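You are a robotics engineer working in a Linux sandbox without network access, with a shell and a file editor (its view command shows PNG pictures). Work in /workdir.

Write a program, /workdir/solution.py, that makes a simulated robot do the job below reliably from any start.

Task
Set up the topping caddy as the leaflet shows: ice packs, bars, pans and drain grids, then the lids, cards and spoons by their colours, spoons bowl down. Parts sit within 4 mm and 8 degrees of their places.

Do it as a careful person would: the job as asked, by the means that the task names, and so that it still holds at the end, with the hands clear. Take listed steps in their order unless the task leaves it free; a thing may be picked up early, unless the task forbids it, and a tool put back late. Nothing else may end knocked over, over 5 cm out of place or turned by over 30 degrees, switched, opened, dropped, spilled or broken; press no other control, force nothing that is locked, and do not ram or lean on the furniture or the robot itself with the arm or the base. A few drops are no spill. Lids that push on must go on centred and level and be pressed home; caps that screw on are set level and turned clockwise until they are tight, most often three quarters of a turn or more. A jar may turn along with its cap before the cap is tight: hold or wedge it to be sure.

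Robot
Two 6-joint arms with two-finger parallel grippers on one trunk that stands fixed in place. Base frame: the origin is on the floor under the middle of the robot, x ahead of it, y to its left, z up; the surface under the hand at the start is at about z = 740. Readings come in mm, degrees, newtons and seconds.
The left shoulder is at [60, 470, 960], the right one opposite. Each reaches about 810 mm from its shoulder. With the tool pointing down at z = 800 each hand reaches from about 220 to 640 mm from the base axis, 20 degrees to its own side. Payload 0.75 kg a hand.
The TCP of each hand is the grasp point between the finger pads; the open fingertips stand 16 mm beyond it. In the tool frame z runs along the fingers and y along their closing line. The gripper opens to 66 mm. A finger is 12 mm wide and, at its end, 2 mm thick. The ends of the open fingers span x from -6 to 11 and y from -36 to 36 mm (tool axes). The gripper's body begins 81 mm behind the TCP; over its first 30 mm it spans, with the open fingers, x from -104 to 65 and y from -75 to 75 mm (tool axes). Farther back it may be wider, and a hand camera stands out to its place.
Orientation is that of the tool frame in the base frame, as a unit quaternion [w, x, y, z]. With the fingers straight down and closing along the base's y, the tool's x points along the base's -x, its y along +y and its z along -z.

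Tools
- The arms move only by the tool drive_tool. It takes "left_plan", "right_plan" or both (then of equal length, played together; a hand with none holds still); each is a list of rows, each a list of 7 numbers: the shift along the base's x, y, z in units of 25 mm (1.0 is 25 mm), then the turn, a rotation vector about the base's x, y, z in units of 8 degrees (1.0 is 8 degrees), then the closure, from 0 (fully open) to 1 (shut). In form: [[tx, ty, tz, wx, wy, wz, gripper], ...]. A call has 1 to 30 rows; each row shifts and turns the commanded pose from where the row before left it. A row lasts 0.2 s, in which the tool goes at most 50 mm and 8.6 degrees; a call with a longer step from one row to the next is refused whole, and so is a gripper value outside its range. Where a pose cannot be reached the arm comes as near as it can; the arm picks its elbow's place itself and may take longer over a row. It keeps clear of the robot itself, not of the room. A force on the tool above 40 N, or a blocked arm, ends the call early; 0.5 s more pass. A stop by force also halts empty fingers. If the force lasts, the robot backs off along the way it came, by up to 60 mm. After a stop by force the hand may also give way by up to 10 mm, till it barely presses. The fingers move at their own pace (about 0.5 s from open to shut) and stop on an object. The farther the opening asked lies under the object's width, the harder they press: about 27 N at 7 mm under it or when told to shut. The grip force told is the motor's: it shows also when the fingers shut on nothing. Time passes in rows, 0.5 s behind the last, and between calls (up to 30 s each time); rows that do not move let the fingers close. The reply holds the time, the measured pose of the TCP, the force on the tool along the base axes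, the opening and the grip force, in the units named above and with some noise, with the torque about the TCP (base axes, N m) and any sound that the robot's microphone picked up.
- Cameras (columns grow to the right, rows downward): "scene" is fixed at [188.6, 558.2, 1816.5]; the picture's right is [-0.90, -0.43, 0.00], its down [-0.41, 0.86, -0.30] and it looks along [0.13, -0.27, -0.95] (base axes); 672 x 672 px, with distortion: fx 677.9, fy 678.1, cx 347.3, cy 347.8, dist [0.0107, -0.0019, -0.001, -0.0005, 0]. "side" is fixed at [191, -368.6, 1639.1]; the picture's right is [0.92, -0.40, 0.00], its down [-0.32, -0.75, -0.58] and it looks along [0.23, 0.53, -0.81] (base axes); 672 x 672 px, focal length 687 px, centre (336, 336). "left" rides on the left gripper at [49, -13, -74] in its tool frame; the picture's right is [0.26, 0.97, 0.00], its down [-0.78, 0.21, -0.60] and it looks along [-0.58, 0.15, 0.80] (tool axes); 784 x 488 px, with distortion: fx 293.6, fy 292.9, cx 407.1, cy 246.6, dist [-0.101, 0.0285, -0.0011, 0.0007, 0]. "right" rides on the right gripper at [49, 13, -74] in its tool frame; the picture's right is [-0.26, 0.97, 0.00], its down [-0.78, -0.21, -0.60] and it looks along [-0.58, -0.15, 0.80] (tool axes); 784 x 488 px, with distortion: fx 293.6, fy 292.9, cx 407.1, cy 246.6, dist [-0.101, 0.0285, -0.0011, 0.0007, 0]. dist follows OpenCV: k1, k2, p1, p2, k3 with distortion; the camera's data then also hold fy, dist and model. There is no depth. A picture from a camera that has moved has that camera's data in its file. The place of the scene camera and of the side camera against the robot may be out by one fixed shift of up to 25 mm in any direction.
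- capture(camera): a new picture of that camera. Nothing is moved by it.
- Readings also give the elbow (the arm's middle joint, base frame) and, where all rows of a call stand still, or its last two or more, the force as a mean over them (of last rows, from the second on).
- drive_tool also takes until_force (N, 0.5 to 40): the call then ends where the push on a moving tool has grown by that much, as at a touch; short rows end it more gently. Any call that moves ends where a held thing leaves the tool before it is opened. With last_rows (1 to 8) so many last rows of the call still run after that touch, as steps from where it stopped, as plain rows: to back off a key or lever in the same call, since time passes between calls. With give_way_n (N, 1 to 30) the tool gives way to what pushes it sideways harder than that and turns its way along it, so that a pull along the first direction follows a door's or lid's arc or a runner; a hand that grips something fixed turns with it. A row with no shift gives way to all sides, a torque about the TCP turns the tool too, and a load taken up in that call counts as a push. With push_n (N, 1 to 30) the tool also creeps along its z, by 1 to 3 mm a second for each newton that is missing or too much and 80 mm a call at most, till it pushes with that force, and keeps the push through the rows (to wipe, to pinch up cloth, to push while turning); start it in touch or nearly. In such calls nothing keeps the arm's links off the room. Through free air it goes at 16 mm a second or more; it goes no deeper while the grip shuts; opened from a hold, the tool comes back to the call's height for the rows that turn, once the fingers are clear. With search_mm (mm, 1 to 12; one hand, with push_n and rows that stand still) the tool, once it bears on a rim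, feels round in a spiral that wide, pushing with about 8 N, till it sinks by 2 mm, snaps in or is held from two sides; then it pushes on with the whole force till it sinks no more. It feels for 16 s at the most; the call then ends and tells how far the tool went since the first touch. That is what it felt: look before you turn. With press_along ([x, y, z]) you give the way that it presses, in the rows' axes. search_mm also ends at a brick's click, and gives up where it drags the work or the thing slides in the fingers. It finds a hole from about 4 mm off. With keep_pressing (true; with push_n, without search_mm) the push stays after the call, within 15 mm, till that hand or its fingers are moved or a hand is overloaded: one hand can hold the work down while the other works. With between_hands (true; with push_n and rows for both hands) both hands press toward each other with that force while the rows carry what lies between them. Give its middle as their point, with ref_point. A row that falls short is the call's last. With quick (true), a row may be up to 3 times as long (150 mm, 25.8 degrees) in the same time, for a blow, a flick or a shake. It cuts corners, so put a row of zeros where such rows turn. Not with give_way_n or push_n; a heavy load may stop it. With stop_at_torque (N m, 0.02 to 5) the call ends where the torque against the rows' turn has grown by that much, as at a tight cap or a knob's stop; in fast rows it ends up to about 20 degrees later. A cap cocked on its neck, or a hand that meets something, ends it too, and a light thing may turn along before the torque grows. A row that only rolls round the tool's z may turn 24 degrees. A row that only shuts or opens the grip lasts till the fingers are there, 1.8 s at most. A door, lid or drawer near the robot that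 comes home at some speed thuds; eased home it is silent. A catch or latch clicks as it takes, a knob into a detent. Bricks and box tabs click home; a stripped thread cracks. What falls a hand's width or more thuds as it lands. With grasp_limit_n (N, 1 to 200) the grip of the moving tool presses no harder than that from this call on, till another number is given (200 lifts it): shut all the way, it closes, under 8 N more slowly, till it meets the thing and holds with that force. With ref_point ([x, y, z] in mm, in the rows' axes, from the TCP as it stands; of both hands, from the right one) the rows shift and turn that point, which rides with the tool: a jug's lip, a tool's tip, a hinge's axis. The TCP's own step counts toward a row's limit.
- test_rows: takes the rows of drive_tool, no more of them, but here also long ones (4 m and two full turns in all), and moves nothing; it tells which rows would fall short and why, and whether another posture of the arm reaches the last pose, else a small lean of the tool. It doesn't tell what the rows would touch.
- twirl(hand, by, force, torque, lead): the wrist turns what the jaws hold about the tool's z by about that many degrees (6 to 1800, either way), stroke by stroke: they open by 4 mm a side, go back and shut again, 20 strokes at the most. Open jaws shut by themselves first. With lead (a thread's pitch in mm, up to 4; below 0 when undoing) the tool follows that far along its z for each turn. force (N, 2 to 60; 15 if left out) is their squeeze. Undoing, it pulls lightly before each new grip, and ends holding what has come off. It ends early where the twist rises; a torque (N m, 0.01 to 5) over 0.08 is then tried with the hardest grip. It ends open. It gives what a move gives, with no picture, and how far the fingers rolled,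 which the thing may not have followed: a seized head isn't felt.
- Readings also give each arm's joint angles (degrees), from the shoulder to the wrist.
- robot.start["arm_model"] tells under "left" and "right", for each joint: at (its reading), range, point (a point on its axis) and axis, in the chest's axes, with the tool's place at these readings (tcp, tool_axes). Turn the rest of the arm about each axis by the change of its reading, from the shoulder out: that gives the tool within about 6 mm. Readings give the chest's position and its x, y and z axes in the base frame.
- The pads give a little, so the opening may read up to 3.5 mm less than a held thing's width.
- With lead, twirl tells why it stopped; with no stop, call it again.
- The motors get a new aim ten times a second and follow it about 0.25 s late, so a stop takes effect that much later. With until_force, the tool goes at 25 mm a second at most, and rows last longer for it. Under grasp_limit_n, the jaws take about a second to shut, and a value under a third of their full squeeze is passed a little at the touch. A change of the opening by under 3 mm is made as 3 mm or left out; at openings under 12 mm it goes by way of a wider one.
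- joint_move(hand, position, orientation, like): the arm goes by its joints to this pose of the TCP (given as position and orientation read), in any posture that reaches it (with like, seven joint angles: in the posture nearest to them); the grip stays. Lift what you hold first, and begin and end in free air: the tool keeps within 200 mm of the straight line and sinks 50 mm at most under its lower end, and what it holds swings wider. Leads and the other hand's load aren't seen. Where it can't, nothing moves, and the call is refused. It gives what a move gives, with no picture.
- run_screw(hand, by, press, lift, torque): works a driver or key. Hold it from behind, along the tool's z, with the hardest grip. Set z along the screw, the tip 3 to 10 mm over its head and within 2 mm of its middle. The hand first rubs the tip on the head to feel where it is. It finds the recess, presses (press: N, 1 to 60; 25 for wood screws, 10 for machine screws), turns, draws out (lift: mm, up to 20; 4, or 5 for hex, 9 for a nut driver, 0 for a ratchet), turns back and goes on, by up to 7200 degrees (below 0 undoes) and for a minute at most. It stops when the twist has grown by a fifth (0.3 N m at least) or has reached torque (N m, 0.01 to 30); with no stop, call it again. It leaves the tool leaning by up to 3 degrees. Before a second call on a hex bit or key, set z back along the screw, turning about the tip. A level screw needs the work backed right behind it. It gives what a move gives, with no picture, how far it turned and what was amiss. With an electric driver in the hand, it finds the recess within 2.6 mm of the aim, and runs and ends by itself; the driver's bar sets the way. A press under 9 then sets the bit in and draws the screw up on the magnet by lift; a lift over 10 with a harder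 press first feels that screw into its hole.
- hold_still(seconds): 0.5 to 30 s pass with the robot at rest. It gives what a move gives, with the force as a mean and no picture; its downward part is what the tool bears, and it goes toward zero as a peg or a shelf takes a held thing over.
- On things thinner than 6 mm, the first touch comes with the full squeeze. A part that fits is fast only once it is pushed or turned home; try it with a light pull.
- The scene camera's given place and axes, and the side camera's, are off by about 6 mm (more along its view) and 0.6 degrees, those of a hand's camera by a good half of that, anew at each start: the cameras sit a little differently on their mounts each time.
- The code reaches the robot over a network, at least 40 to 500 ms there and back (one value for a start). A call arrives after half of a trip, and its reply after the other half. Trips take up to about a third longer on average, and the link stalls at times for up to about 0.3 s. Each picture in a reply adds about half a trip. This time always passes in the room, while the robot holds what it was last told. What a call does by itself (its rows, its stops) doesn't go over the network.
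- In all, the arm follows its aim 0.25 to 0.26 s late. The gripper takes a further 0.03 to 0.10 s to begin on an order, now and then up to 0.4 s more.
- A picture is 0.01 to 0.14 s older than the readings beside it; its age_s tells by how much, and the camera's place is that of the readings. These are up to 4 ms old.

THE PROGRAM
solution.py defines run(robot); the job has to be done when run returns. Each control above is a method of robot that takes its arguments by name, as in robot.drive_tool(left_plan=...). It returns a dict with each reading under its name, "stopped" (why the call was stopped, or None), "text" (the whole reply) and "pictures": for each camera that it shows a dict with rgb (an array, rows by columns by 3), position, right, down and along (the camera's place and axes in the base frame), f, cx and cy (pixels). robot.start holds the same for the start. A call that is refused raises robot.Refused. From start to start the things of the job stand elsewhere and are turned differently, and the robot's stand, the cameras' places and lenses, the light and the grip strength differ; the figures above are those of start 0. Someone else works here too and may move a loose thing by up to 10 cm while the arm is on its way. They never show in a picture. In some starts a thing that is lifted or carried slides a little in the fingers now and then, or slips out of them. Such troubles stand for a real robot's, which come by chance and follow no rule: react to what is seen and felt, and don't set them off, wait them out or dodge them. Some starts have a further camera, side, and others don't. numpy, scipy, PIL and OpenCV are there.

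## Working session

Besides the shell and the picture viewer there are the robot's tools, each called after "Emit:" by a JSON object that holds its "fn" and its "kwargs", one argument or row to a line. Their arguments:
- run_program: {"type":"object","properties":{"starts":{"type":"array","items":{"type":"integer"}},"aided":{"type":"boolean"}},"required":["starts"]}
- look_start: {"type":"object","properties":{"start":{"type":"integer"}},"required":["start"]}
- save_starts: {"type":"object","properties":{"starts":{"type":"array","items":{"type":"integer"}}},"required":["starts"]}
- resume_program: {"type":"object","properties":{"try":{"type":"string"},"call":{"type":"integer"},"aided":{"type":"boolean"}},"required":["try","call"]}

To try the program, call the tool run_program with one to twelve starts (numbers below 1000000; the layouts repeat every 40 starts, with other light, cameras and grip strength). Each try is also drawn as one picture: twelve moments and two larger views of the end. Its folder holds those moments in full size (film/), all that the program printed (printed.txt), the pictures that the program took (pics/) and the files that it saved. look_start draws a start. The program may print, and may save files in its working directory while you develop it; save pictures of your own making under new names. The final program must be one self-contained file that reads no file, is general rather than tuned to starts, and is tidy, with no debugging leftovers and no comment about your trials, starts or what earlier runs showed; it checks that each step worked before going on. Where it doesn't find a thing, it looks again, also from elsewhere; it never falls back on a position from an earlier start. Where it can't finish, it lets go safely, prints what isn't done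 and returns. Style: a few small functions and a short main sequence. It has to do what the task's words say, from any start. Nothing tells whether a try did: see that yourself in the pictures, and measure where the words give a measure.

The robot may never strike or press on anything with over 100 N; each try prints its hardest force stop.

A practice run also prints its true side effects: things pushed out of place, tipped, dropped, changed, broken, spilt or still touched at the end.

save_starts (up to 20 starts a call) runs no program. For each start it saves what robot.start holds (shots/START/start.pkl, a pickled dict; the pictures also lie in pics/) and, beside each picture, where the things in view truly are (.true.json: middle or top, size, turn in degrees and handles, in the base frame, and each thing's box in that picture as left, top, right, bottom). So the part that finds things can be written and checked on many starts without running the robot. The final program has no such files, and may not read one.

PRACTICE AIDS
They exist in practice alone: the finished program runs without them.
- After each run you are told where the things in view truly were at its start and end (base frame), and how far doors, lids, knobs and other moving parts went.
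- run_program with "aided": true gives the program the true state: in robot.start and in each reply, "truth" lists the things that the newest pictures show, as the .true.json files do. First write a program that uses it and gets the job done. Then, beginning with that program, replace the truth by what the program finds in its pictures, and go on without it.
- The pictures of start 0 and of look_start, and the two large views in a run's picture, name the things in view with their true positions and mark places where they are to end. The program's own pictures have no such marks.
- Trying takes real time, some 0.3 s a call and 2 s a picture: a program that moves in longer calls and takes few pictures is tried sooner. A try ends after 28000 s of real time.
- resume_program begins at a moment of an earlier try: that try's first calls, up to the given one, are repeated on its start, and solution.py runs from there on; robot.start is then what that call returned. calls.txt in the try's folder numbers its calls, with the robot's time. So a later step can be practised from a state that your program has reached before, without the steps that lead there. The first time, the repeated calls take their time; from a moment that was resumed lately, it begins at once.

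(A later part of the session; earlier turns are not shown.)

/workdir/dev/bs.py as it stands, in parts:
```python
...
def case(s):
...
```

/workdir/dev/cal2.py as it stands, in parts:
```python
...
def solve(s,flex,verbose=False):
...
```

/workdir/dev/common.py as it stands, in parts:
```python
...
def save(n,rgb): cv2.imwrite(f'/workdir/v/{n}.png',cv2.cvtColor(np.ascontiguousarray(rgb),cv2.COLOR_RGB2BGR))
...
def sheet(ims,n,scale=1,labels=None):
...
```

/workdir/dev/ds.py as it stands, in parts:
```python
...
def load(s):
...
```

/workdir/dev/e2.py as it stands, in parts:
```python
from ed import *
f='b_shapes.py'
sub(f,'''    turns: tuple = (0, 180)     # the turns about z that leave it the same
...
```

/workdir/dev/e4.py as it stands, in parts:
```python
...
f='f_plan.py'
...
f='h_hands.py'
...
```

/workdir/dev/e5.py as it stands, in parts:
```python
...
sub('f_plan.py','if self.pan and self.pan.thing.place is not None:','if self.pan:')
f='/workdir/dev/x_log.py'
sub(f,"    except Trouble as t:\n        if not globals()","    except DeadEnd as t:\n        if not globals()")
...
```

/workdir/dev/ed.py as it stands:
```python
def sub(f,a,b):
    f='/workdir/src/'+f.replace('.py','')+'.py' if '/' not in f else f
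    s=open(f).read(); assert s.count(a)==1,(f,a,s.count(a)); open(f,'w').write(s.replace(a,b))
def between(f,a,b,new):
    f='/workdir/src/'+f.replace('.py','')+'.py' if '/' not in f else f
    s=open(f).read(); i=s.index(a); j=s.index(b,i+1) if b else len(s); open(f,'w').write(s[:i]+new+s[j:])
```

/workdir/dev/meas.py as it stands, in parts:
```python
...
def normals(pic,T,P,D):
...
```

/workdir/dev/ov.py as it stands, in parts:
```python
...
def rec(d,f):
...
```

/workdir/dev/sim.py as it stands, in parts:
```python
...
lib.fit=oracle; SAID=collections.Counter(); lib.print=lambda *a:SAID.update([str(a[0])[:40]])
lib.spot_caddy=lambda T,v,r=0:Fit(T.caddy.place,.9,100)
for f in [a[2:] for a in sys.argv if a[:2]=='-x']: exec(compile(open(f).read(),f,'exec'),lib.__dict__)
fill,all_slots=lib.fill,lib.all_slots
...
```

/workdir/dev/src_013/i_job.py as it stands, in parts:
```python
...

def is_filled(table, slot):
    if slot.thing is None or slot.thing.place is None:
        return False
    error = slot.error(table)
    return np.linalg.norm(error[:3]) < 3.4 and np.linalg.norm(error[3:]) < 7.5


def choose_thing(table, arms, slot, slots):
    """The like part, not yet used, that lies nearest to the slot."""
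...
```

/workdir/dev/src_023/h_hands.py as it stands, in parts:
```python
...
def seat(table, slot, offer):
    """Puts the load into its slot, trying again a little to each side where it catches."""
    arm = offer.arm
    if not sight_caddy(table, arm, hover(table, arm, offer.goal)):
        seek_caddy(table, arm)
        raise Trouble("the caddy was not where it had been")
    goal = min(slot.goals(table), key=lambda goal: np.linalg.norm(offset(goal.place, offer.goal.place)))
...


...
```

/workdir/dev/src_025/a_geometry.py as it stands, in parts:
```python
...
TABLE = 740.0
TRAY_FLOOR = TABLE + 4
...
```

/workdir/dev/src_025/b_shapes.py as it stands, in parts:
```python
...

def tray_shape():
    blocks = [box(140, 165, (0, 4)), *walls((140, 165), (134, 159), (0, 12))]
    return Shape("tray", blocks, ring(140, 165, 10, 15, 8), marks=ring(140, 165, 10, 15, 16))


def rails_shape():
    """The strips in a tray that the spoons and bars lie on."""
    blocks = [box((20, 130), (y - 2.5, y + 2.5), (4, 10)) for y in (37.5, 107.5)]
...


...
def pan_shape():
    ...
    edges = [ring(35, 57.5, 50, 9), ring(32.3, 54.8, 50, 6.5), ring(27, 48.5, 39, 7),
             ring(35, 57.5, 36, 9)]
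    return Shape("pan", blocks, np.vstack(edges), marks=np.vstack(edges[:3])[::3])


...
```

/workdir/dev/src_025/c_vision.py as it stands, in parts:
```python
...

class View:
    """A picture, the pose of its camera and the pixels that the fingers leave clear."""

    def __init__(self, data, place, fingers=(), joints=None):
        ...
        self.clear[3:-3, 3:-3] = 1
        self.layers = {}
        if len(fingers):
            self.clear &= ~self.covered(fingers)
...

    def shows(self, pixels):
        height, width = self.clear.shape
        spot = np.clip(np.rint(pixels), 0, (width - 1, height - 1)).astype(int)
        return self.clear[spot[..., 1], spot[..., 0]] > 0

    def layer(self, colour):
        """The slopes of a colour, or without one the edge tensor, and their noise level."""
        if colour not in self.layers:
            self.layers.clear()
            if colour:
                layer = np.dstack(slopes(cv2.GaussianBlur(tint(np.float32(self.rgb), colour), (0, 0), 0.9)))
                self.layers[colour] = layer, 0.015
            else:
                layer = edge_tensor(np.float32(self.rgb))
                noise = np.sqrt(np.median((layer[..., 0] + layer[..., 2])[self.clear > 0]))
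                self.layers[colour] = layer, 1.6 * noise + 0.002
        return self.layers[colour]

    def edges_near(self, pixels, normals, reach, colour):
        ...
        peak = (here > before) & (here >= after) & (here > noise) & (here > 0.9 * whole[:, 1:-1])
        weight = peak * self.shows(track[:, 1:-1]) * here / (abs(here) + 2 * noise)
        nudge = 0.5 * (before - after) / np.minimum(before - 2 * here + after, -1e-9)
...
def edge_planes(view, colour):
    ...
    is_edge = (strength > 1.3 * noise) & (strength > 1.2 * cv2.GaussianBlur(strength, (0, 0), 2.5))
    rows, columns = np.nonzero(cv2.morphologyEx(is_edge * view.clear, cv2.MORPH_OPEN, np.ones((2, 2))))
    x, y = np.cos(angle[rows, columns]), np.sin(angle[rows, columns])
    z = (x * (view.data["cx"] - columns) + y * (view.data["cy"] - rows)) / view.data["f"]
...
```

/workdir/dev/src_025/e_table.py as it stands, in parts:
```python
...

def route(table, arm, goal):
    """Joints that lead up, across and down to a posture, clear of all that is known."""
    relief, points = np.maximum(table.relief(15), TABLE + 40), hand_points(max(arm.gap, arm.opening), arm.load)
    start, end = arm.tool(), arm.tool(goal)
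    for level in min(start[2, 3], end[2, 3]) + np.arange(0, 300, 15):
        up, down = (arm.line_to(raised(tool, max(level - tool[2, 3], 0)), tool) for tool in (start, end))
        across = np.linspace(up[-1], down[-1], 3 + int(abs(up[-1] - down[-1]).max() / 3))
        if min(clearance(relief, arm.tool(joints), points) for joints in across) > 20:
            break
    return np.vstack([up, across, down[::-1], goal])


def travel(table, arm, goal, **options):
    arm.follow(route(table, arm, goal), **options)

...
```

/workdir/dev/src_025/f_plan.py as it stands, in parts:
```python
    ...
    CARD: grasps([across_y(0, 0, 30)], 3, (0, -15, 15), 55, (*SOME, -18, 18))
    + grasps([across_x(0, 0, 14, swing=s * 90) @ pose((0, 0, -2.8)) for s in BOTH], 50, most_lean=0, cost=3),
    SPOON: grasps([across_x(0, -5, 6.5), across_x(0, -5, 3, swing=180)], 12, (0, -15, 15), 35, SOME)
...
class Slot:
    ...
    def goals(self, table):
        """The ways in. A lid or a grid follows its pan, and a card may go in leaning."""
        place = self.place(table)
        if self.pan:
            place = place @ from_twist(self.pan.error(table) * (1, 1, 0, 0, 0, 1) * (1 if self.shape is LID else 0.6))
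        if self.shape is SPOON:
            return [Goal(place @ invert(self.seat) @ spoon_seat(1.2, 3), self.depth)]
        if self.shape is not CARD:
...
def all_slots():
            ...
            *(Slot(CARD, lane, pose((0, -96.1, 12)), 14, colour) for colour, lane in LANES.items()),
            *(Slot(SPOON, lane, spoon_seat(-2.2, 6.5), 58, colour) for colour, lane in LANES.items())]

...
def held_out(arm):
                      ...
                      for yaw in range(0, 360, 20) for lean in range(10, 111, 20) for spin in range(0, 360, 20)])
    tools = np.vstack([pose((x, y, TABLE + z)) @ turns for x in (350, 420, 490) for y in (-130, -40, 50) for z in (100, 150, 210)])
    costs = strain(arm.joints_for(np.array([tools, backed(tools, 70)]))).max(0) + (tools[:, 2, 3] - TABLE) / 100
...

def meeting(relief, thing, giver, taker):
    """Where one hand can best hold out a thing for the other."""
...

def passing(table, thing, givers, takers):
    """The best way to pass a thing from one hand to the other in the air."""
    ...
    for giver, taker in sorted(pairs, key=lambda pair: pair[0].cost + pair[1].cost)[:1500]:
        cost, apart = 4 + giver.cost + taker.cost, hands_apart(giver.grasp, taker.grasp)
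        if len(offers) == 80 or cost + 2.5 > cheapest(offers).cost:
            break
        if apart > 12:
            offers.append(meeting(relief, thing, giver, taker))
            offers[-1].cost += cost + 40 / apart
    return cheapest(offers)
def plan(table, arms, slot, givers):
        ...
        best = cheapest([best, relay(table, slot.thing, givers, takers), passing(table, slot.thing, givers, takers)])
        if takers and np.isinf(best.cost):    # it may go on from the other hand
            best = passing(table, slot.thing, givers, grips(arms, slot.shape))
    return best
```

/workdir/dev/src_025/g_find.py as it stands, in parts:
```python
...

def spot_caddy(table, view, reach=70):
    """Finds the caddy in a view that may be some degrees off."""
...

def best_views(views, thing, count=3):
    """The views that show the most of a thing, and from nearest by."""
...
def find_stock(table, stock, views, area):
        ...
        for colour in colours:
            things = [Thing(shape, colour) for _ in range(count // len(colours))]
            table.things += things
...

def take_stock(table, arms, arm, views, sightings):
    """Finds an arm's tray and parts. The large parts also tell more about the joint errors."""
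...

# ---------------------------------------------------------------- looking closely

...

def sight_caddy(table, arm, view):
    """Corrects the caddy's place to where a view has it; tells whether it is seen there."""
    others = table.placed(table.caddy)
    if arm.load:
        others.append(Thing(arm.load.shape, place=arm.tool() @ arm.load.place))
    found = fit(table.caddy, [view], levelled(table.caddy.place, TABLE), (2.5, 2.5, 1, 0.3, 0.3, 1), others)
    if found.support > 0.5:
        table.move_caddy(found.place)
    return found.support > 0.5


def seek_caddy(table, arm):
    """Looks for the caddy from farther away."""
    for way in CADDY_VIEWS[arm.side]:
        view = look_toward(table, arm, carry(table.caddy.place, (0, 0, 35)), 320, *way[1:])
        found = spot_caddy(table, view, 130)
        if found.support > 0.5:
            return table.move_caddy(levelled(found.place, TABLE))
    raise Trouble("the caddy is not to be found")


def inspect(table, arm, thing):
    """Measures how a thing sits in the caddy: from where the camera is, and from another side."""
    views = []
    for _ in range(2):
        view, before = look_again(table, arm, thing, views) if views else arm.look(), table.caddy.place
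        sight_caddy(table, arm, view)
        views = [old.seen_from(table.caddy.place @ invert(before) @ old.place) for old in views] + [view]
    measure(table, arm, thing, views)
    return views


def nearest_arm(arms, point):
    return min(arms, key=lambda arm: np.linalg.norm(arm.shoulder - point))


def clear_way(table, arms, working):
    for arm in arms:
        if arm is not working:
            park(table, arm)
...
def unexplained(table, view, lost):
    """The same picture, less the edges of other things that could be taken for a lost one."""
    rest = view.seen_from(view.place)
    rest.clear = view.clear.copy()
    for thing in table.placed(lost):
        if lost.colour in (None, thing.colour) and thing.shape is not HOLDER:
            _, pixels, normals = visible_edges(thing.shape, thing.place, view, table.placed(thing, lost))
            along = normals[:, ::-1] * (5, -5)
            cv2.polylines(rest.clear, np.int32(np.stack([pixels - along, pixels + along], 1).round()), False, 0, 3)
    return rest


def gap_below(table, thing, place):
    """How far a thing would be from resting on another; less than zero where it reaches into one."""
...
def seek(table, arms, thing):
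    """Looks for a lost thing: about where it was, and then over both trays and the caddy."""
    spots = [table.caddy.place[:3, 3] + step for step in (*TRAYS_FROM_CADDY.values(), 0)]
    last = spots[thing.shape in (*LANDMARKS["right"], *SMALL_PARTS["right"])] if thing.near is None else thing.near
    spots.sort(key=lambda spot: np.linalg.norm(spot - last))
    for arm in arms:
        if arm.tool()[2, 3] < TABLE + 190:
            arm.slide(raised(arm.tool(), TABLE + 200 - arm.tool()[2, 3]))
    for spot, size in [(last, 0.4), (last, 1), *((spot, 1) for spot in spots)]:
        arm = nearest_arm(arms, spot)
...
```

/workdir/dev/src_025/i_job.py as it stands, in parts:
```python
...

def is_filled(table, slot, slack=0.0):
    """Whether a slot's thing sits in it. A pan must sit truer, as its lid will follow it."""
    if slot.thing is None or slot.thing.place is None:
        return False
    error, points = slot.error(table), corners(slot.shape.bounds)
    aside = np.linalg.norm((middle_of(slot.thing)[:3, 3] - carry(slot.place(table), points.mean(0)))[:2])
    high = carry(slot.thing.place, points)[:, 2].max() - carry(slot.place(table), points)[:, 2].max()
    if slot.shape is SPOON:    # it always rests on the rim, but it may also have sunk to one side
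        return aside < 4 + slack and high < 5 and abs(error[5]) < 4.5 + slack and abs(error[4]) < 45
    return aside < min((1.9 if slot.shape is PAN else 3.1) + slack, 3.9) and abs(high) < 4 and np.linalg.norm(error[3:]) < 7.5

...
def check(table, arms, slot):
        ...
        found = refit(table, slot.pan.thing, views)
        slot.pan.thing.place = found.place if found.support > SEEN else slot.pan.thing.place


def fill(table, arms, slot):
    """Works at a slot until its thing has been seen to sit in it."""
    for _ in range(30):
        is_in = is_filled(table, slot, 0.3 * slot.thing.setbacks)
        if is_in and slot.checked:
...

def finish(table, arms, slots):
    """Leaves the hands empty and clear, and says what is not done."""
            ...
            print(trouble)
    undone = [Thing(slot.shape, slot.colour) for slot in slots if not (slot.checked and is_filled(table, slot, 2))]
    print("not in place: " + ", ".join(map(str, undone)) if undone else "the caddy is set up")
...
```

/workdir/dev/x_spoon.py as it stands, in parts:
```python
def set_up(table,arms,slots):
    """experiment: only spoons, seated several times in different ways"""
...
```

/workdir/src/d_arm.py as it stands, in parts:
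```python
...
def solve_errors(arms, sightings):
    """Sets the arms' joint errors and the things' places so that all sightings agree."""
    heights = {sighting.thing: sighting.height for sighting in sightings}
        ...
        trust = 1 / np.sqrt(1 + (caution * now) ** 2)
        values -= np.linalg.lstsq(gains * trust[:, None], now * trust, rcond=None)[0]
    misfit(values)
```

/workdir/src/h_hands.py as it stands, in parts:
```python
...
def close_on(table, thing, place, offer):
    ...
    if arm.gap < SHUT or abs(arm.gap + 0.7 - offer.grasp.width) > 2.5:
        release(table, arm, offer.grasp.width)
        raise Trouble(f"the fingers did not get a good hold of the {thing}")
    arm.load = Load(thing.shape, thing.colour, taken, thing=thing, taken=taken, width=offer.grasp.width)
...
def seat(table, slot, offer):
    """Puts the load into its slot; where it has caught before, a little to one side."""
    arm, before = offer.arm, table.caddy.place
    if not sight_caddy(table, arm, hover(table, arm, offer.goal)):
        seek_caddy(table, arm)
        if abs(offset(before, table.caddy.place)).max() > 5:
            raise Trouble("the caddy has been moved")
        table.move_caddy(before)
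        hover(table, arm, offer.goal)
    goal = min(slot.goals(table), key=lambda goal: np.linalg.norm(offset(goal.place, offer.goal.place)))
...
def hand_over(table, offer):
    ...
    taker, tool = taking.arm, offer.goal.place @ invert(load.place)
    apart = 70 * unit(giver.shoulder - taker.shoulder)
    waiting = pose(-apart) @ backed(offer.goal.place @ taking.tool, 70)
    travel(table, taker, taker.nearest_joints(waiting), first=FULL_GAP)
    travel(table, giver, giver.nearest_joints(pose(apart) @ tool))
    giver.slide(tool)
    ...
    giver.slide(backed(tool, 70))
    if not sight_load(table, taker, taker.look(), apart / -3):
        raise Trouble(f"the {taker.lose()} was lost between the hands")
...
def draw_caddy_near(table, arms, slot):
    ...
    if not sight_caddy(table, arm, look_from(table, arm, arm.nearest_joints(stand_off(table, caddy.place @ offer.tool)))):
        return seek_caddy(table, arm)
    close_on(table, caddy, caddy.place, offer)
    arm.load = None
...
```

```bash
cd /workdir/dev; cat > /tmp/e1.py <<'EOF'
import sys; sys.path.insert(0,'/workdir/dev')
from ed import *
# --- shapes
between('b_shapes','def tray_shape','def rails_shape','''def tray_shape():
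    blocks = [box(140, 165, (0, 4)), *walls((140, 165), (135, 160), (0, 12))]
    edges = [ring(138.5, 163.5, 11.7, 15, 8), ring(135, 160, 11.7, 12, 8), ring(135, 160, 4.2, 12, 8)]
    return Shape("tray", blocks, np.vstack(edges), marks=ring(140, 165, 10, 15, 16))


''')
# --- calibration
sub('d_arm','''"""Sets the arms' joint errors and the things' places so that all sightings agree."""''',
 '''"""Sets the arms' joint errors and the things' places so that the sightings agree; tells whether they do."""''')
sub('d_arm','''rcond=None)[0]
    misfit(values)''','''rcond=None)[0]
    return abs(misfit(values)).max() < 7''')
between('g_find','def spot_caddy','def best_views','''def carried(arm):
    return [Thing(arm.load.shape, place=arm.tool() @ arm.load.place)] if arm.load else []


def spot_caddy(table, arm, view, reach=70):
    """Finds the caddy in a view that may be some degrees off."""
    def hiding(place):
        return carried(arm) + [replace(thing, place=place @ invert(caddy.place) @ thing.place) for thing in table.contents()]

    caddy = table.caddy
    area = BETWEEN_TRAYS if caddy.place is None else around(caddy.place[:3, 3], reach)
    guesses = [guess @ turned(z=turn) for _, guess in search(caddy, [view], area, TABLE, 3) for turn in (0, 180)]
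    return best_fit(fit(caddy, [view], guess, (6, 6, 12, 4, 4, 4), hiding(guess)) for guess in guesses)


def circle_caddy(table, arms, arm, sightings):
    """Adds an arm's sightings of the caddy in several postures; tells whether there are enough."""
    ways, count = CADDY_VIEWS[arm.side], 0
    for way in ways * 2:
        middle = np.mean(BETWEEN_TRAYS, 1) if table.caddy.place is None else table.caddy.place[:2, 3]
        view = look_toward(table, arm, np.r_[middle, TABLE + 35], *way)
        found = spot_caddy(table, arm, view)
        if found.support > 0.72:
            sightings.append(Sighting(arm, view, table.caddy, TABLE, found))
            table.caddy.place, count = found.place, count + 1
            solve_errors(arms, sightings)
        if count == len(ways):
            break
    park(table, arm)
    return count >= len(ways) - 1


def calibrate(table, arms):
    """Learns the caddy's place and the arms' joint errors; anew if the caddy is moved meanwhile."""
    for _ in range(3):
        sightings, table.caddy.place = [], None
        for arm in arms:
            arm.error, arm.flange = np.zeros(6), pose()
        if all([circle_caddy(table, arms, arm, sightings) for arm in arms]) and solve_errors(arms, sightings):
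            break
    if any(sum(sighting.arm is arm for sighting in sightings) < 2 for arm in arms):
        raise Trouble("the caddy is not to be found")
    return sightings


''')
sub('g_find','things = [Thing(shape, colour) for _ in range(count // len(colours))]','things = [Thing(shape, colour, near=np.r_[area.mean(1), TRAY_FLOOR]) for _ in range(count // len(colours))]')
between('g_find','def take_stock','# ---------------------------------------------------------------- looking closely','''def look_over_tray(table, arm):
    """Takes pictures of an arm's tray, again if it is not where it was expected; gives them and its area."""
    middle = table.caddy.place[:3, 3] + TRAYS_FROM_CADDY[arm.side]
    views = look_over(table, arm, middle)
    for _, place in search(Thing(TRAY), views, around(middle, 150), TABLE, 1):
        if np.linalg.norm(place[:3, 3] - middle) > 65:
            views = look_over(table, arm, place[:3, 3])
        middle = place[:3, 3]
    park(table, arm)
    return views, around(middle, 190)


def take_stock(table, arms, arm, sightings):
    """Finds an arm's tray and parts. The large parts also tell more about the joint errors."""
    views, area = look_over_tray(table, arm)
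    for thing in find_stock(table, LANDMARKS[arm.side], views, area):
        for view in best_views(views, thing):
            found = fit(thing, [view], thing.place, (3, 3, 3, 1, 1, 1), table.placed(thing))
            if found.support > 0.65:
                sightings.append(Sighting(arm, view, thing, TRAY_FLOOR, found))
    solve_errors(arms, sightings)
    views = [view.seen_from(arm.tool(view.joints) @ arm.mount) for view in views]
    find_tray(table, views, around(area.mean(1), 40))
    find_stock(table, SMALL_PARTS[arm.side], views, area)


def survey(table, arms):
    """Finds the caddy, the trays and all the parts."""
    sightings = calibrate(table, arms)
    for arm in arms:
        take_stock(table, arms, arm, sightings)
    add_fittings(table)


''')
between('g_find','def sight_caddy','def nearest_arm','''def sight_caddy(table, arm, view):
    """Corrects the caddy's place to where a view has it. Tells whether it may be there."""
    others = table.placed(table.caddy) + carried(arm)
    found = fit(table.caddy, [view], levelled(table.caddy.place, TABLE), (2.5, 2.5, 1, 0.3, 0.3, 1), others)
    if found.support > 0.5 and found.count > 40:
        table.move_caddy(found.place)
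    return found.support > 0.5 or found.count <= 40


def seek_caddy(table, arm):
    """Looks for the caddy from farther away."""
    for way in CADDY_VIEWS[arm.side]:
        view = look_toward(table, arm, carry(table.caddy.place, (0, 0, 35)), 320, *way[1:])
        found = spot_caddy(table, arm, view, 130)
        if found.support > 0.55:
            return levelled(found.place, TABLE)
    raise Trouble("the caddy is not to be found")


def make_sure_of_caddy(table, arm):
    place = seek_caddy(table, arm)
    if abs(offset(place, table.caddy.place)).max() > 5:
        table.move_caddy(place)
        raise Trouble("the caddy has been moved")


def inspect(table, arm, thing):
    """Measures how a thing sits in the caddy: from where the camera is, and from another side."""
    views = []
    for _ in range(2):
        view, before = look_again(table, arm, thing, views) if views else arm.look(), table.caddy.place
        if not sight_caddy(table, arm, view) and views:
            make_sure_of_caddy(table, arm)
        views = [old.seen_from(table.caddy.place @ invert(before) @ old.place) for old in views] + [view]
    measure(table, arm, thing, views)
    return views


''')
sub('g_find','''    spots = [table.caddy.place[:3, 3] + step for step in (*TRAYS_FROM_CADDY.values(), 0)]
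    last = spots[thing.shape in (*LANDMARKS["right"], *SMALL_PARTS["right"])] if thing.near is None else thing.near
    spots.sort(key=lambda spot: np.linalg.norm(spot - last))
''','''    spots = sorted((other.place[:3, 3] for other in (*table.of_kind(TRAY), table.caddy)),
                   key=lambda spot: np.linalg.norm(spot - thing.near))
''')
sub('g_find','[(last, 0.4), (last, 1), *((spot, 1) for spot in spots)]','[(thing.near, 0.4), (thing.near, 1), *((spot, 1) for spot in spots)]')
sub('h_hands','''    arm, before = offer.arm, table.caddy.place
    if not sight_caddy(table, arm, hover(table, arm, offer.goal)):
        seek_caddy(table, arm)
        if abs(offset(before, table.caddy.place)).max() > 5:
            raise Trouble("the caddy has been moved")
        table.move_caddy(before)
        hover(table, arm, offer.goal)''','''    arm = offer.arm
    if not sight_caddy(table, arm, hover(table, arm, offer.goal)):
        make_sure_of_caddy(table, arm)
        hover(table, arm, offer.goal)''')
sub('h_hands','''        return seek_caddy(table, arm)
    close_on''','''        return make_sure_of_caddy(table, arm)
    close_on''')
sub('h_hands','''    release(table, arm, offer.grasp.width)
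    seek_caddy(table, arm)''','''    release(table, arm, offer.grasp.width)
    table.move_caddy(seek_caddy(table, arm))''')
# --- meeting
between('f_plan','def meeting','def passing','''def apart(giver, taker):
    """How far to its own side each hand waits before they meet."""
    return 70 * unit(giver.shoulder - taker.shoulder)


def meeting(relief, thing, giver, taker):
    """Where one hand can best hold out a thing for the other."""
    tools, costs = held_out(giver.arm)
    places = tools @ invert(giver.grasp.held)
    tools = places @ taker.grasp.held
    costs = costs + strain(taker.arm.joints_for(np.array([tools, backed(tools, 70)]))).max(0)
    costs += RANDOM.uniform(0, thing.setbacks, len(costs))
    order = np.argsort(costs)[:300]
    costs, places = costs[order], places[order]
    for offer, other in ((giver, taker), (taker, giver)):
        hand = carry(offer.grasp.held, np.vstack([hand_points(FULL_GAP)[::3], BODY_POINTS[::3] - 70 * UP]))
        points = np.vstack([outline_points(corners(thing.shape.bounds), 25), hand])
        room = clearance(relief, np.array([places, pose(apart(offer.arm, other.arm)) @ places]), points).min(0)
        costs[room < 22] = np.inf
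    return replace(giver, cost=costs.min(), goal=Goal(places[costs.argmin()]), step="hand over", taker=taker)


''')
sub('f_plan','''        cost, apart = 4 + giver.cost + taker.cost, hands_apart(giver.grasp, taker.grasp)''','''        cost, room = 4 + giver.cost + taker.cost, hands_apart(giver.grasp, taker.grasp)''')
sub('f_plan','''        if apart > 12:
            offers.append(meeting(relief, thing, giver, taker))
            offers[-1].cost += cost + 40 / apart''','''        if room > 12:
            offers.append(meeting(relief, thing, giver, taker))
            offers[-1].cost += cost + 40 / room''')
sub('f_plan','for x in (350, 420, 490)','for x in (390, 440, 490)')
sub('h_hands','''    apart = 70 * unit(giver.shoulder - taker.shoulder)
    waiting = pose(-apart) @''','''    waiting = pose(apart(taker, giver)) @''')
sub('h_hands','giver.nearest_joints(pose(apart) @ tool)','giver.nearest_joints(pose(apart(giver, taker)) @ tool)')
sub('h_hands','taker.look(), apart / -3)','taker.look(), apart(taker, giver) / 3)')
# --- route
between('e_table','def route','def travel','''def route(table, arm, goal):
    """Joints that lead up, across and down to a posture, clear of all that is known. A load is kept low."""
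    relief = np.maximum(table.relief(15), TABLE + (30 if arm.load else 40))
    points, ends = hand_points(max(arm.gap, arm.opening), arm.load), (arm.tool(), arm.tool(goal))
    levels = min(tool[2, 3] for tool in ends) + np.arange(0, 300, 15)
    up, down = (np.array([arm.nearest_joints(raised(tool, max(level - tool[2, 3], 0))) for level in levels]) for tool in ends)
    columns = np.linspace(up, down, 3 + int(abs(up - down)[:8].max() / 3))
    clear = np.array([clearance(relief, np.array([arm.tool(joints) for joints in column]), points) > 20 for column in columns])
    lowest, index = np.where(clear.any(1), clear.argmax(1), len(levels) - 1), np.arange(len(columns))
    chosen = (lowest - bool(arm.load) * abs(index[:, None] - index)).max(1)
    return np.vstack([up[:chosen[0]], columns[index, chosen], down[:chosen[-1]][::-1], goal])


''')
# --- spoon
sub('f_plan','''            return [Goal(place @ invert(self.seat) @ spoon_seat(1.2, 3), self.depth)]''','''            way = table.caddy.place[:3, :3] @ unit(np.array([0, -3.6, self.depth]))
            return [Goal(place @ invert(self.seat) @ spoon_seat(3.6, -1.5), self.depth, way)]''')
sub('f_plan','''        """The ways in. A lid or a grid follows its pan, and a card may go in leaning."""''','''        """The ways in. A lid or a grid follows its pan, and a card may go in leaning.

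        A spoon stays upright if the back of its bowl bears on the sheath.
        """''')
sub('f_plan','spoon_seat(-2.2, 6.5)','spoon_seat(1, 0)')
sub('i_job','''    if slot.shape is SPOON:    # it always rests on the rim, but it may also have sunk to one side
        return aside < 4 + slack and high < 5 and abs(error[5]) < 4.5 + slack and abs(error[4]) < 45
''','''    if slot.shape is SPOON:
        return abs(error[0]) < 3.1 + slack and high < 5 and (abs(error[3:]) < (3.5 + 3 * slack, 45, 4.5 + slack)).all()
''')
sub('i_job','''else slot.pan.thing.place
''','''else slot.pan.thing.place
    if not is_filled(table, slot):
        raise Trouble(f"the {slot.thing} does not sit right")
''')
sub('i_job','''def is_filled(table, slot, slack=0.0):
    """Whether a slot's thing sits in it. A pan must sit truer, as its lid will follow it."""
    if slot.thing is None or slot.thing.place is None:
        return False
    error, points = slot.error(table), corners(slot.shape.bounds)''','''def is_filled(table, slot):
    """Whether a slot's thing sits in it, with a margin that shrinks after setbacks.

    A pan must sit truer, as its lid will follow it.
    """
    if slot.thing is None or slot.thing.place is None:
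        return False
    error, points, slack = slot.error(table), corners(slot.shape.bounds), min(0.3 * slot.thing.setbacks, 2)''')
sub('i_job','is_in = is_filled(table, slot, 0.3 * slot.thing.setbacks)','is_in = is_filled(table, slot)')
sub('i_job','slot.checked and is_filled(table, slot, 2)','slot.checked and is_filled(table, slot)')
between('i_job','def set_up','def finish','''def review(table, arms, slots):
    """Looks once more at what is in the open and may have been knocked; tells whether all was well."""
    in_open = [slot for slot in slots if slot.shape in (LID, CARD, SPOON)]
    setbacks = [slot.thing.setbacks for slot in in_open]
    for slot in in_open:
        slot.checked = False
        fill(table, arms, slot)
    return setbacks == [slot.thing.setbacks for slot in in_open]


def set_up(table, arms, slots):
    for arm in arms:
        park(table, arm)
        find_mount(arm)
    survey(table, arms)
    for slot in slots:
        slot.thing = choose_thing(table, slot, slots)
        fill(table, arms, slot)
    for _ in range(3):
        if review(table, arms, slots):
            break


''')
EOF
python /tmp/e1.py && sed -i 's/^lib.spot_caddy=lambda T,v,r=0/lib.spot_caddy=lambda T,a,v,r=0/' sim.py && cat lib.py | head -20; cat q4.py | cut -c1-200; cat x_spoon.py | cut -c1-200
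```

```text
import glob,time,sys,pickle
import numpy as np, cv2
from common import truth,start,save,gam,sheet,plot
import types; _m=sys.modules[__name__]
for _f in sorted(glob.glob(__import__('os').environ.get('SRC','/workdir/src')+'/[a-y]_*.py')): exec(compile(open(_f).read(),_f,'exec'))
np.set_printoptions(suppress=True,linewidth=200,precision=2)
def draw(view,items,others=(),sc=1,g=.7,mask=False,im=None):
    im=gam(view.data['rgb'][...,:3],g) if im is None else im
    if mask: im=im.copy(); im[view.clear==0]=im[view.clear==0]//2+np.uint8([0,60,0])
    if sc!=1: im=cv2.resize(im,None,fx=sc,fy=sc,interpolation=cv2.INTER_CUBIC)
    im=np.ascontiguousarray(im)
    for th,pl in items:
        P,px,n=visible_edges(th.shape,pl,view,[o for o in others if o is not th])
        if not len(P): continue
        w,k=view.edges_near(px,n,4,th.colour); ok=((abs(w)<1.3)&(k>0)).any(1)
        for q,o in zip(px,ok): cv2.circle(im,tuple(np.round((q+.5)*sc-.5).astype(int)),1,(255,0,255) if o else (0,255,255),-1)
    return im
def toolT(r,h):
    from scipy.spatial.transform import Rotation as Rot
    q=r[h+'_orientation']; return pose(r[h+'_position'],Rot.from_quat([*q[1:],q[0]]).as_matrix())
from ds import *
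import lib
LOG=[]
_f=lib.fit
def f(thing,views,guess,spread,others=(),frame=None):
    r=_f(thing,views,guess,spread,others,frame)
    if sys._getframe(1).f_code.co_name=='find': LOG.append((thing.shape.name,r.support,r.place))
    return r
lib.fit=f
for s in map(int,sys.argv[1:]):
    T,arms,V,D,S=load(s); t0=time.time(); sig=[]; LOG.clear()
    for a,j,ic,cert in S:
        v=object.__new__(View); v.joints=j; v.place=pose(); sig.append(Sighting(a,v,T.caddy,TABLE,Fit(ic,1,1,cert)))
    for arm in arms: take_stock(T,arms,arm,V[arm.side],sig)
    m=np.array([np.sqrt((x.misfit()**2).mean()) for x in sig])
    print(s,compare(T,s),'%.0fs'%(time.time()-t0),'mis',np.percentile(m,[50,90]).round(1),flush=True)
    for k in ('bar','pan','drain grid'):
        ps=[x.place for x in T.things if x.shape.name==k and x.place is not None]
        print('   ',k,[round(float(u),2) for n,u,p in LOG if n==k and any(np.linalg.norm(p[:2,3]-q[:2,3])<4 for q in ps)],'rest',round(max([u for n,u,p in LOG if n==k and not any(np.linalg.norm(p[:2,3
    print()
import resource; print('maxrss MB',resource.getrusage(0).ru_maxrss/1024)
def set_up(table,arms,slots):
    """experiment: only spoons, seated several times in different ways"""
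    for arm in arms: park(table,arm); find_mount(arm)
    survey(table,arms)
    ways=[(1.2,3),(3,-0.5),(0,0),(2.2,-5)]; k=int(RANDOM.integers(4)+table.caddy.place[0,3])
    for slot in slots[-3:-1]:
        slot.thing=choose_thing(table,slot,slots)
        for n in range(4):
            w=ways[(k+n)%4]; _say('DROP way',w); _S['slot']=slot
            slot.goals=lambda table,slot=slot,w=w:[Goal(slot.place(table)@invert(slot.seat)@spoon_seat(*w),slot.depth)]
            slot.checked=True
            for _ in range(10):
                try: advance(table,arms,slot)
                except Trouble as t: print(t); slot.thing.setbacks+=1
                if not slot.checked: break
            try: check(table,arms,slot)
            except Trouble as t: print(t)
```

```bash
cd /workdir/dev; cat > /tmp/e2.py <<'EOF'
import sys; sys.path.insert(0,'/workdir/dev')
from ed import *
sub('f_plan','''    + grasps([across_x(0, 0, 14, swing=s * 90)''','''    + grasps([across_y(0, 0, 9, swing=180)], 3, most_lean=55, cost=3)
    + grasps([across_x(0, 0, 14, swing=s * 90)''')
sub('f_plan','''        if takers and np.isinf(best.cost):    # it may go on from the other hand
            best = passing(table, slot.thing, givers, grips(arms, slot.shape))''','''        if np.isinf(best.cost):    # it may go to the other hand and come back
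            best = passing(table, slot.thing, givers, [grip for grip in grips(arms, slot.shape) if any(
                grip.arm is not taker.arm and hands_apart(grip.grasp, taker.grasp) > 20 for taker in takers[:4])])''')
EOF
python /tmp/e2.py; cat ov.py | cut -c1-200; timeout 100 python q9.py | cut -c1-170
```

```text
"""ov.py RUN fit#... : overlays of logged fits"""
from lib import *
import json
SH={s.name:s for s in(CADDY,TRAY,RAILS,ICE,BAR,PAN,GRID,LID,CARD,SPOON,HOLDER)}
def load_run(run):
    d=glob.glob(f'/workdir/runs/{run}')[0]; F,TR=pickle.load(open(d+'/fits.pkl','rb')); return d,F,TR
def view_of(d,data,place):
    data=dict(data); data['rgb']=cv2.imread(sorted([f for f in glob.glob(d+'/pics/*.png') if '/000_' not in f],key=lambda f:int(f.split('/')[-1].split('_')[0]))[data['n']-1])[...,::-1]
    return View(data,place,[carry(invert(data['mount']),f) for p in FINGER_PIECES for f in both_fingers(p,data['gap'])])
def rec(d,f):
    return Thing(SH[f['shape']],f['colour']),[view_of(d,*v) for v in f['views']],[Thing(SH[n],c,p) for n,c,p in f['others']]
if __name__=='__main__':
    d,F,TR=load_run(sys.argv[1]); ims=[]
    for a in sys.argv[2:]:
        grp=[F[int(i)] for i in a.split('+')]; im=None
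        for f in grp:
            th,vs,ot=rec(d,f); im=draw(vs[0],[(th,f['place'])],ot,im=im)
            tr=TR.get(f['views'][0][0]['call']) or []
            print(a,th,'sup %.2f'%f['support'],to_twist(f['place']@pose(th.shape.bounds.mean(0))),[(t['centre'],t['yaw'],t['tilt']) for t in tr if f['shape'].split()[-1] in t['name']])
        cv2.putText(im,a,(4,18),0,.6,(255,255,0),2); ims.append(im)
    save('a',sheet(ims,min(2,len(ims))) if len(ims)<5 else sheet(ims,3,.7))
0 025_start1 247 None pan [([542.0, 163.0, 833.0], 0.0, 35)]
1 025_start1 1400 red lid []
2 025_start1 1577 red lid []
3 025_start1 1635 yellow card [([558.0, 377.0, 745.0], -113.0, 90), ([603.0, 553.0, 764.0], -90.0, 0)]
4 025_start2 146 None bar [([457.0, -207.0, 758.0], -178.0, 96)]
5 025_start2 224 None bar [([481.0, -306.0, 754.0], 146.0, 174)]
6 025_start2 470 None drain grid [([425.0, -184.0, 758.0], -87.0, 0)]
7 025_start2 525 None drain grid []
8 025_start2 830 green spoon [([179.0, 0.0, 50.0], -5.0, 90)]
9 025_start2 932 red spoon [([179.0, 0.0, 50.0], -5.0, 90)]
10 025_start6 173 None bar [([444.0, -243.0, 772.0], -96.0, 20)]
11 025_start6 229 None bar [([444.0, -243.0, 772.0], -96.0, 20), ([449.0, -293.0, 756.0], -91.0, 0)]
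12 025_start6 350 None pan [([434.0, 369.0, 769.0], -161.0, 0)]
13 025_start6 433 None drain grid [([447.0, -70.0, 760.0], -92.0, 0)]
14 025_start6 598 None drain grid []
15 025_start6 704 green lid [([608.0, 214.0, 770.0], -97.0, 19)]
16 025_start6 763 red lid []
17 025_start6 938 green card [([402.0, -36.0, 748.0], -47.0, 82), ([605.0, 257.0, 753.0], 2.0, 90)]
18 025_start6 1070 green card [([391.0, -30.0, 741.0], -82.0, 90), ([281.0, -60.0, 1.0], 84.0, 90)]
19 025_start6 1154 red card [([391.0, -30.0, 741.0], -82.0, 90), ([281.0, -60.0, 1.0], 84.0, 90)]
20 025_start6 1282 green spoon [([161.0, -144.0, 49.0], 151.0, 92)]
21 025_start7 63 blue ice pack [([569.0, -86.0, 759.0], -81.0, 8)]
22 025_start7 198 None bar [([448.0, -199.0, 750.0], 83.0, 180)]
23 025_start7 344 None bar [([374.0, -73.0, 757.0], 167.0, 16)]
24 025_start7 453 None pan [([449.0, 351.0, 777.0], -169.0, 81)]
25 025_start7 577 None drain grid [([520.0, 37.0, 815.0], -90.0, 32)]
26 025_start7 1070 None drain grid [([520.0, 37.0, 815.0], -90.0, 32)]
27 025_start7 1352 yellow lid [([552.0, 411.0, 758.0], -90.0, 0)]
28 025_start7 1439 red lid []
```

```bash
cd /workdir/dev; cat > q10.py <<'EOF'
"""q10.py case... : first stage of a seek on logged views"""
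from ov import *
cv2.setNumThreads(1)
C=pickle.load(open('cases.pkl','rb'))
for i in map(int,sys.argv[1:]):
    c=C[i]; t0=time.time(); th,vs,ot=rec(c['d'],c['f']); T=Table(); T.things=ot; T.caddy=[x for x in ot if x.shape is CADDY][0]
    ax=[(v.place[:3,3],v.place[:3,:3]@unit(np.array([0,-.35,1]))) for v in vs]
    spot=np.linalg.solve(sum(np.eye(3)-np.outer(d,d) for p,d in ax),sum((np.eye(3)-np.outer(d,d))@p for p,d in ax))
    area=around(spot,132); highest=min(heights_at(T.relief(),level_grid(area,0,4)).max(),TABLE+90)
    views=[unexplained(T,v,th) for v in vs]
    found=search_anyhow(th,views,area,highest); t1=time.time()-t0
    tr=np.array([t['centre'] for t in c['truth']]).reshape(-1,3); mid=th.shape.bounds.mean(0)
    o=np.array([carry(x.place,mid) for x in ot if x.shape is th.shape]).reshape(-1,3)
    k=[j for j in range(len(tr)) if not len(o) or np.linalg.norm(o[:,:2]-tr[j,:2],axis=1).min()>15]; 
    def err(p): 
        if not k: return 999
        return min(np.linalg.norm(carry(p,mid)-tr[j])+abs(((tilt_of(p)-c['truth'][j]['tilt']+45)%90-45) if th.shape is BAR else (tilt_of(p)-c['truth'][j]['tilt']+90)%180-90 if len(th.shape.rolls)>1 else tilt_of(p)-c['truth'][j]['tilt'])/3 for j in k)
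    rank=next((j for j,(s,p) in enumerate(found) if err(p)<16),-1)
    fits=likeliest(T,th,views,[p for _,p in found[:60]],(4,4,4,7,7,5))[:12]
    fits=likeliest(T,th,views,[f.place for f in fits],(3,8,3,4,6,3))
    r2=next((j for j,f in enumerate(fits) if err(f.place)<10),-1)
    print(i,th,'rank',rank,'->',r2,' '.join('%.2f/%d e%.0f'%(f.support,f.count,err(f.place)) for f in fits[:3]),'%.0f+%.0fs'%(t1,time.time()-t0-t1),flush=True)
EOF
(timeout 560 python q10.py 0 4 5 6 10 11 15 17 > o1.txt 2>&1 &) ; timeout 560 python q10.py 12 13 22 23 24 25 21 27 > o2.txt 2>&1; sleep 15; cat o1.txt o2.txt
```

```text
0 pan rank -1 -> -1 0.80/502 e72 0.74/650 e61 0.66/544 e243 9+16s
4 bar rank 0 -> 0 0.77/692 e5 0.61/697 e10 0.57/691 e12 5+12s
5 bar rank 0 -> 0 0.79/832 e7 0.66/854 e10 0.60/781 e22 5+13s
6 drain grid rank 0 -> 0 0.93/1351 e3 0.75/1372 e6 1.00/182 e70 8+13s
10 bar rank 0 -> 0 0.71/396 e3 0.62/416 e8 0.44/734 e49 5+12s
11 bar rank 0 -> 0 0.74/719 e3 0.59/846 e14 0.59/792 e18 6+12s
15 green lid rank 0 -> 0 0.91/263 e4 0.77/253 e57 0.71/258 e59 10+12s
17 green card rank 0 -> 0 0.93/340 e5 0.31/225 e166 0.30/223 e165 8+8s
12 pan rank 4 -> 0 0.78/1862 e4 0.77/629 e65 0.72/609 e69 8+17s
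13 drain grid rank 4 -> 0 0.92/1199 e3 0.99/182 e72 0.96/137 e154 8+10s
22 bar rank 0 -> 0 0.70/496 e7 0.64/446 e5 0.61/626 e6 7+12s
23 bar rank 0 -> 0 0.83/644 e4 0.77/639 e12 0.93/181 e181 7+11s
24 pan rank -1 -> -1 0.59/609 e306 0.57/750 e305 0.52/503 e270 10+15s
25 drain grid rank -1 -> -1 0.63/652 e185 0.61/636 e184 0.61/794 e182 10+10s
21 blue ice pack rank 0 -> 0 0.99/547 e5 0.93/535 e5 0.74/550 e10 7+11s
27 yellow lid rank 0 -> 0 1.00/674 e2 0.97/672 e72 0.47/660 e56 8+9s
```

```bash
cd /workdir/dev; cat > /tmp/e3.py <<'EOF'
import sys; sys.path.insert(0,'/workdir/dev')
from ed import *
sub('c_vision','''class View:
''','''def look_up(image, pixels):
    spot = np.clip(np.rint(pixels), 0, np.array(image.shape[::-1]) - 1).astype(int)
    return image[spot[..., 1], spot[..., 0]]


class View:
''')
sub('c_vision','''        self.layers = {}
        if len''','''        self.known = np.zeros_like(self.clear)    # edges to be passed over: a bit for each of eight directions
        self.layers = {}
        if len''')
between('c_vision','    def shows(self, pixels):','    def layer(','''    def shows(self, pixels):
        return look_up(self.clear, pixels) > 0

    def is_new(self, pixels, normals):
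        sectors = np.floor(np.arctan2(normals[..., 1], normals[..., 0]) * 8 / np.pi).astype(int) % 8
        return self.shows(pixels) & (look_up(self.known, pixels) >> sectors & 1 == 0)

    def without(self, pixels, normals):
        """The same picture, less some edges."""
        rest, along = self.seen_from(self.place), normals[:, ::-1] * (6, -6)
        strokes = np.int32(np.stack([pixels - along, pixels + along], 1).round())
        for sector, angle in enumerate(np.arange(0.5, 8) * np.pi / 8):
            runs_so = abs(normals @ (np.cos(angle), np.sin(angle))) > 0.9
            rest.known = rest.known | cv2.polylines(np.zeros_like(self.clear), strokes[runs_so], False, 1 << sector, 4)
        return rest

''')
sub('c_vision','weight = peak * self.shows(track[:, 1:-1]) *','weight = peak * self.is_new(track[:, 1:-1], normals[:, None]) *')
sub('c_vision','''    rows, columns = np.nonzero(cv2.morphologyEx(is_edge * view.clear, cv2.MORPH_OPEN, np.ones((2, 2))))
''','''    is_edge &= view.is_new(np.dstack(np.indices(angle.shape)[::-1]), np.dstack([np.cos(angle), np.sin(angle)]))
    rows, columns = np.nonzero(cv2.morphologyEx(np.uint8(is_edge), cv2.MORPH_OPEN, np.ones((2, 2))))
''')
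between('g_find','    rest = view.seen_from(view.place)','def gap_below','''    for thing in table.placed(lost):
        if lost.colour in (None, thing.colour) and thing.shape is not HOLDER:
            view = view.without(*visible_edges(thing.shape, thing.place, view, table.placed(thing, lost))[1:])
    return view


''')
sub('b_shapes','''             ring(35, 57.5, 36, 9)]''','''             ring(35, 57.5, 36, 9), ring(29.5, 51, 0, 7)]''')
EOF
python /tmp/e3.py; (timeout 560 python q10.py 0 4 5 6 10 11 15 17 > o1.txt 2>&1 &) ; timeout 560 python q10.py 12 13 22 23 24 25 21 27 > o2.txt 2>&1; sleep 15; cat o1.txt o2.txt
```

```text
0 pan rank -1 -> -1 0.41/1033 e199 0.41/988 e180 0.42/1108 e192 9+17s
4 bar rank 0 -> 0 0.74/959 e4 0.55/880 e6 0.49/882 e14 5+13s
5 bar rank 0 -> 0 0.78/883 e7 0.64/908 e10 0.58/904 e22 6+13s
6 drain grid rank 0 -> 0 0.93/1351 e3 0.61/1346 e12 1.00/182 e70 8+13s
10 bar rank 0 -> 0 0.62/676 e10 0.57/704 e6 0.53/539 e37 6+12s
11 bar rank 0 -> 0 0.71/804 e3 0.69/848 e5 0.59/894 e14 7+12s
15 green lid rank 0 -> 0 0.92/263 e4 0.78/253 e57 0.71/258 e59 10+11s
17 green card rank 0 -> 0 0.93/340 e5 0.28/225 e166 0.27/229 e170 9+8s
12 pan rank 0 -> 0 0.75/2015 e4 0.60/1046 e64 0.57/1149 e67 8+18s
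13 drain grid rank 0 -> 0 0.93/1407 e3 0.82/1358 e10 0.61/1400 e11 8+13s
22 bar rank 0 -> 0 0.75/605 e8 0.67/444 e5 0.53/869 e9 8+12s
23 bar rank 0 -> 0 0.74/792 e4 0.69/823 e13 0.96/184 e177 8+12s
24 pan rank -1 -> -1 0.48/963 e256 0.45/1056 e274 0.34/732 e270 11+16s
25 drain grid rank -1 -> -1 0.64/1004 e231 0.64/601 e183 0.62/616 e182 9+11s
21 blue ice pack rank 0 -> 0 0.99/547 e5 0.91/534 e6 0.73/550 e11 9+10s
27 yellow lid rank 0 -> 0 1.00/673 e2 0.97/672 e72 0.46/660 e56 9+8s
```

```bash
cd /workdir/dev; cat > /tmp/v1.py <<'EOF'
import sys; sys.path.insert(0,'/workdir/dev')
from ov import *
C=pickle.load(open('cases.pkl','rb')); ims=[]
for i in (0,24,25):
    c=C[i]; th,vs,ot=rec(c['d'],c['f'])
    ax=[(v.place[:3,3],v.place[:3,:3]@unit(np.array([0,-.35,1]))) for v in vs]
    spot=np.linalg.solve(sum(np.eye(3)-np.outer(d,d) for p,d in ax),sum((np.eye(3)-np.outer(d,d))@p for p,d in ax))
    print(i,spot,[(t['centre'],t['yaw'],t['tilt']) for t in c['truth']])
    for v in (vs[1],vs[4]):
        im=np.ascontiguousarray(gam(v.rgb,.7))
        for t in c['truth']: cv2.circle(im,tuple(v.pixels(np.array(t['centre'])).round().astype(int)),4,(255,0,255),1)
        ims.append(im)
save('a',sheet(ims,2))
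EOF
python /tmp/v1.py
```

```text
0 [556.93 143.31 731.18] [([358.0, 559.0, 769.0], -90.0, 0), ([358.0, 465.0, 769.0], -90.0, 0), ([542.0, 163.0, 833.0], 0.0, 35)]
24 [582.72 319.43 727.87] [([449.0, 351.0, 777.0], -169.0, 81), ([532.0, 112.0, 799.0], 90.0, 0), ([534.0, 188.0, 799.0], -90.0, 0)]
25 [546.21  99.25 770.09] [([520.0, 37.0, 815.0], -90.0, 32), ([421.0, -151.0, 758.0], -93.0, 0)]
```

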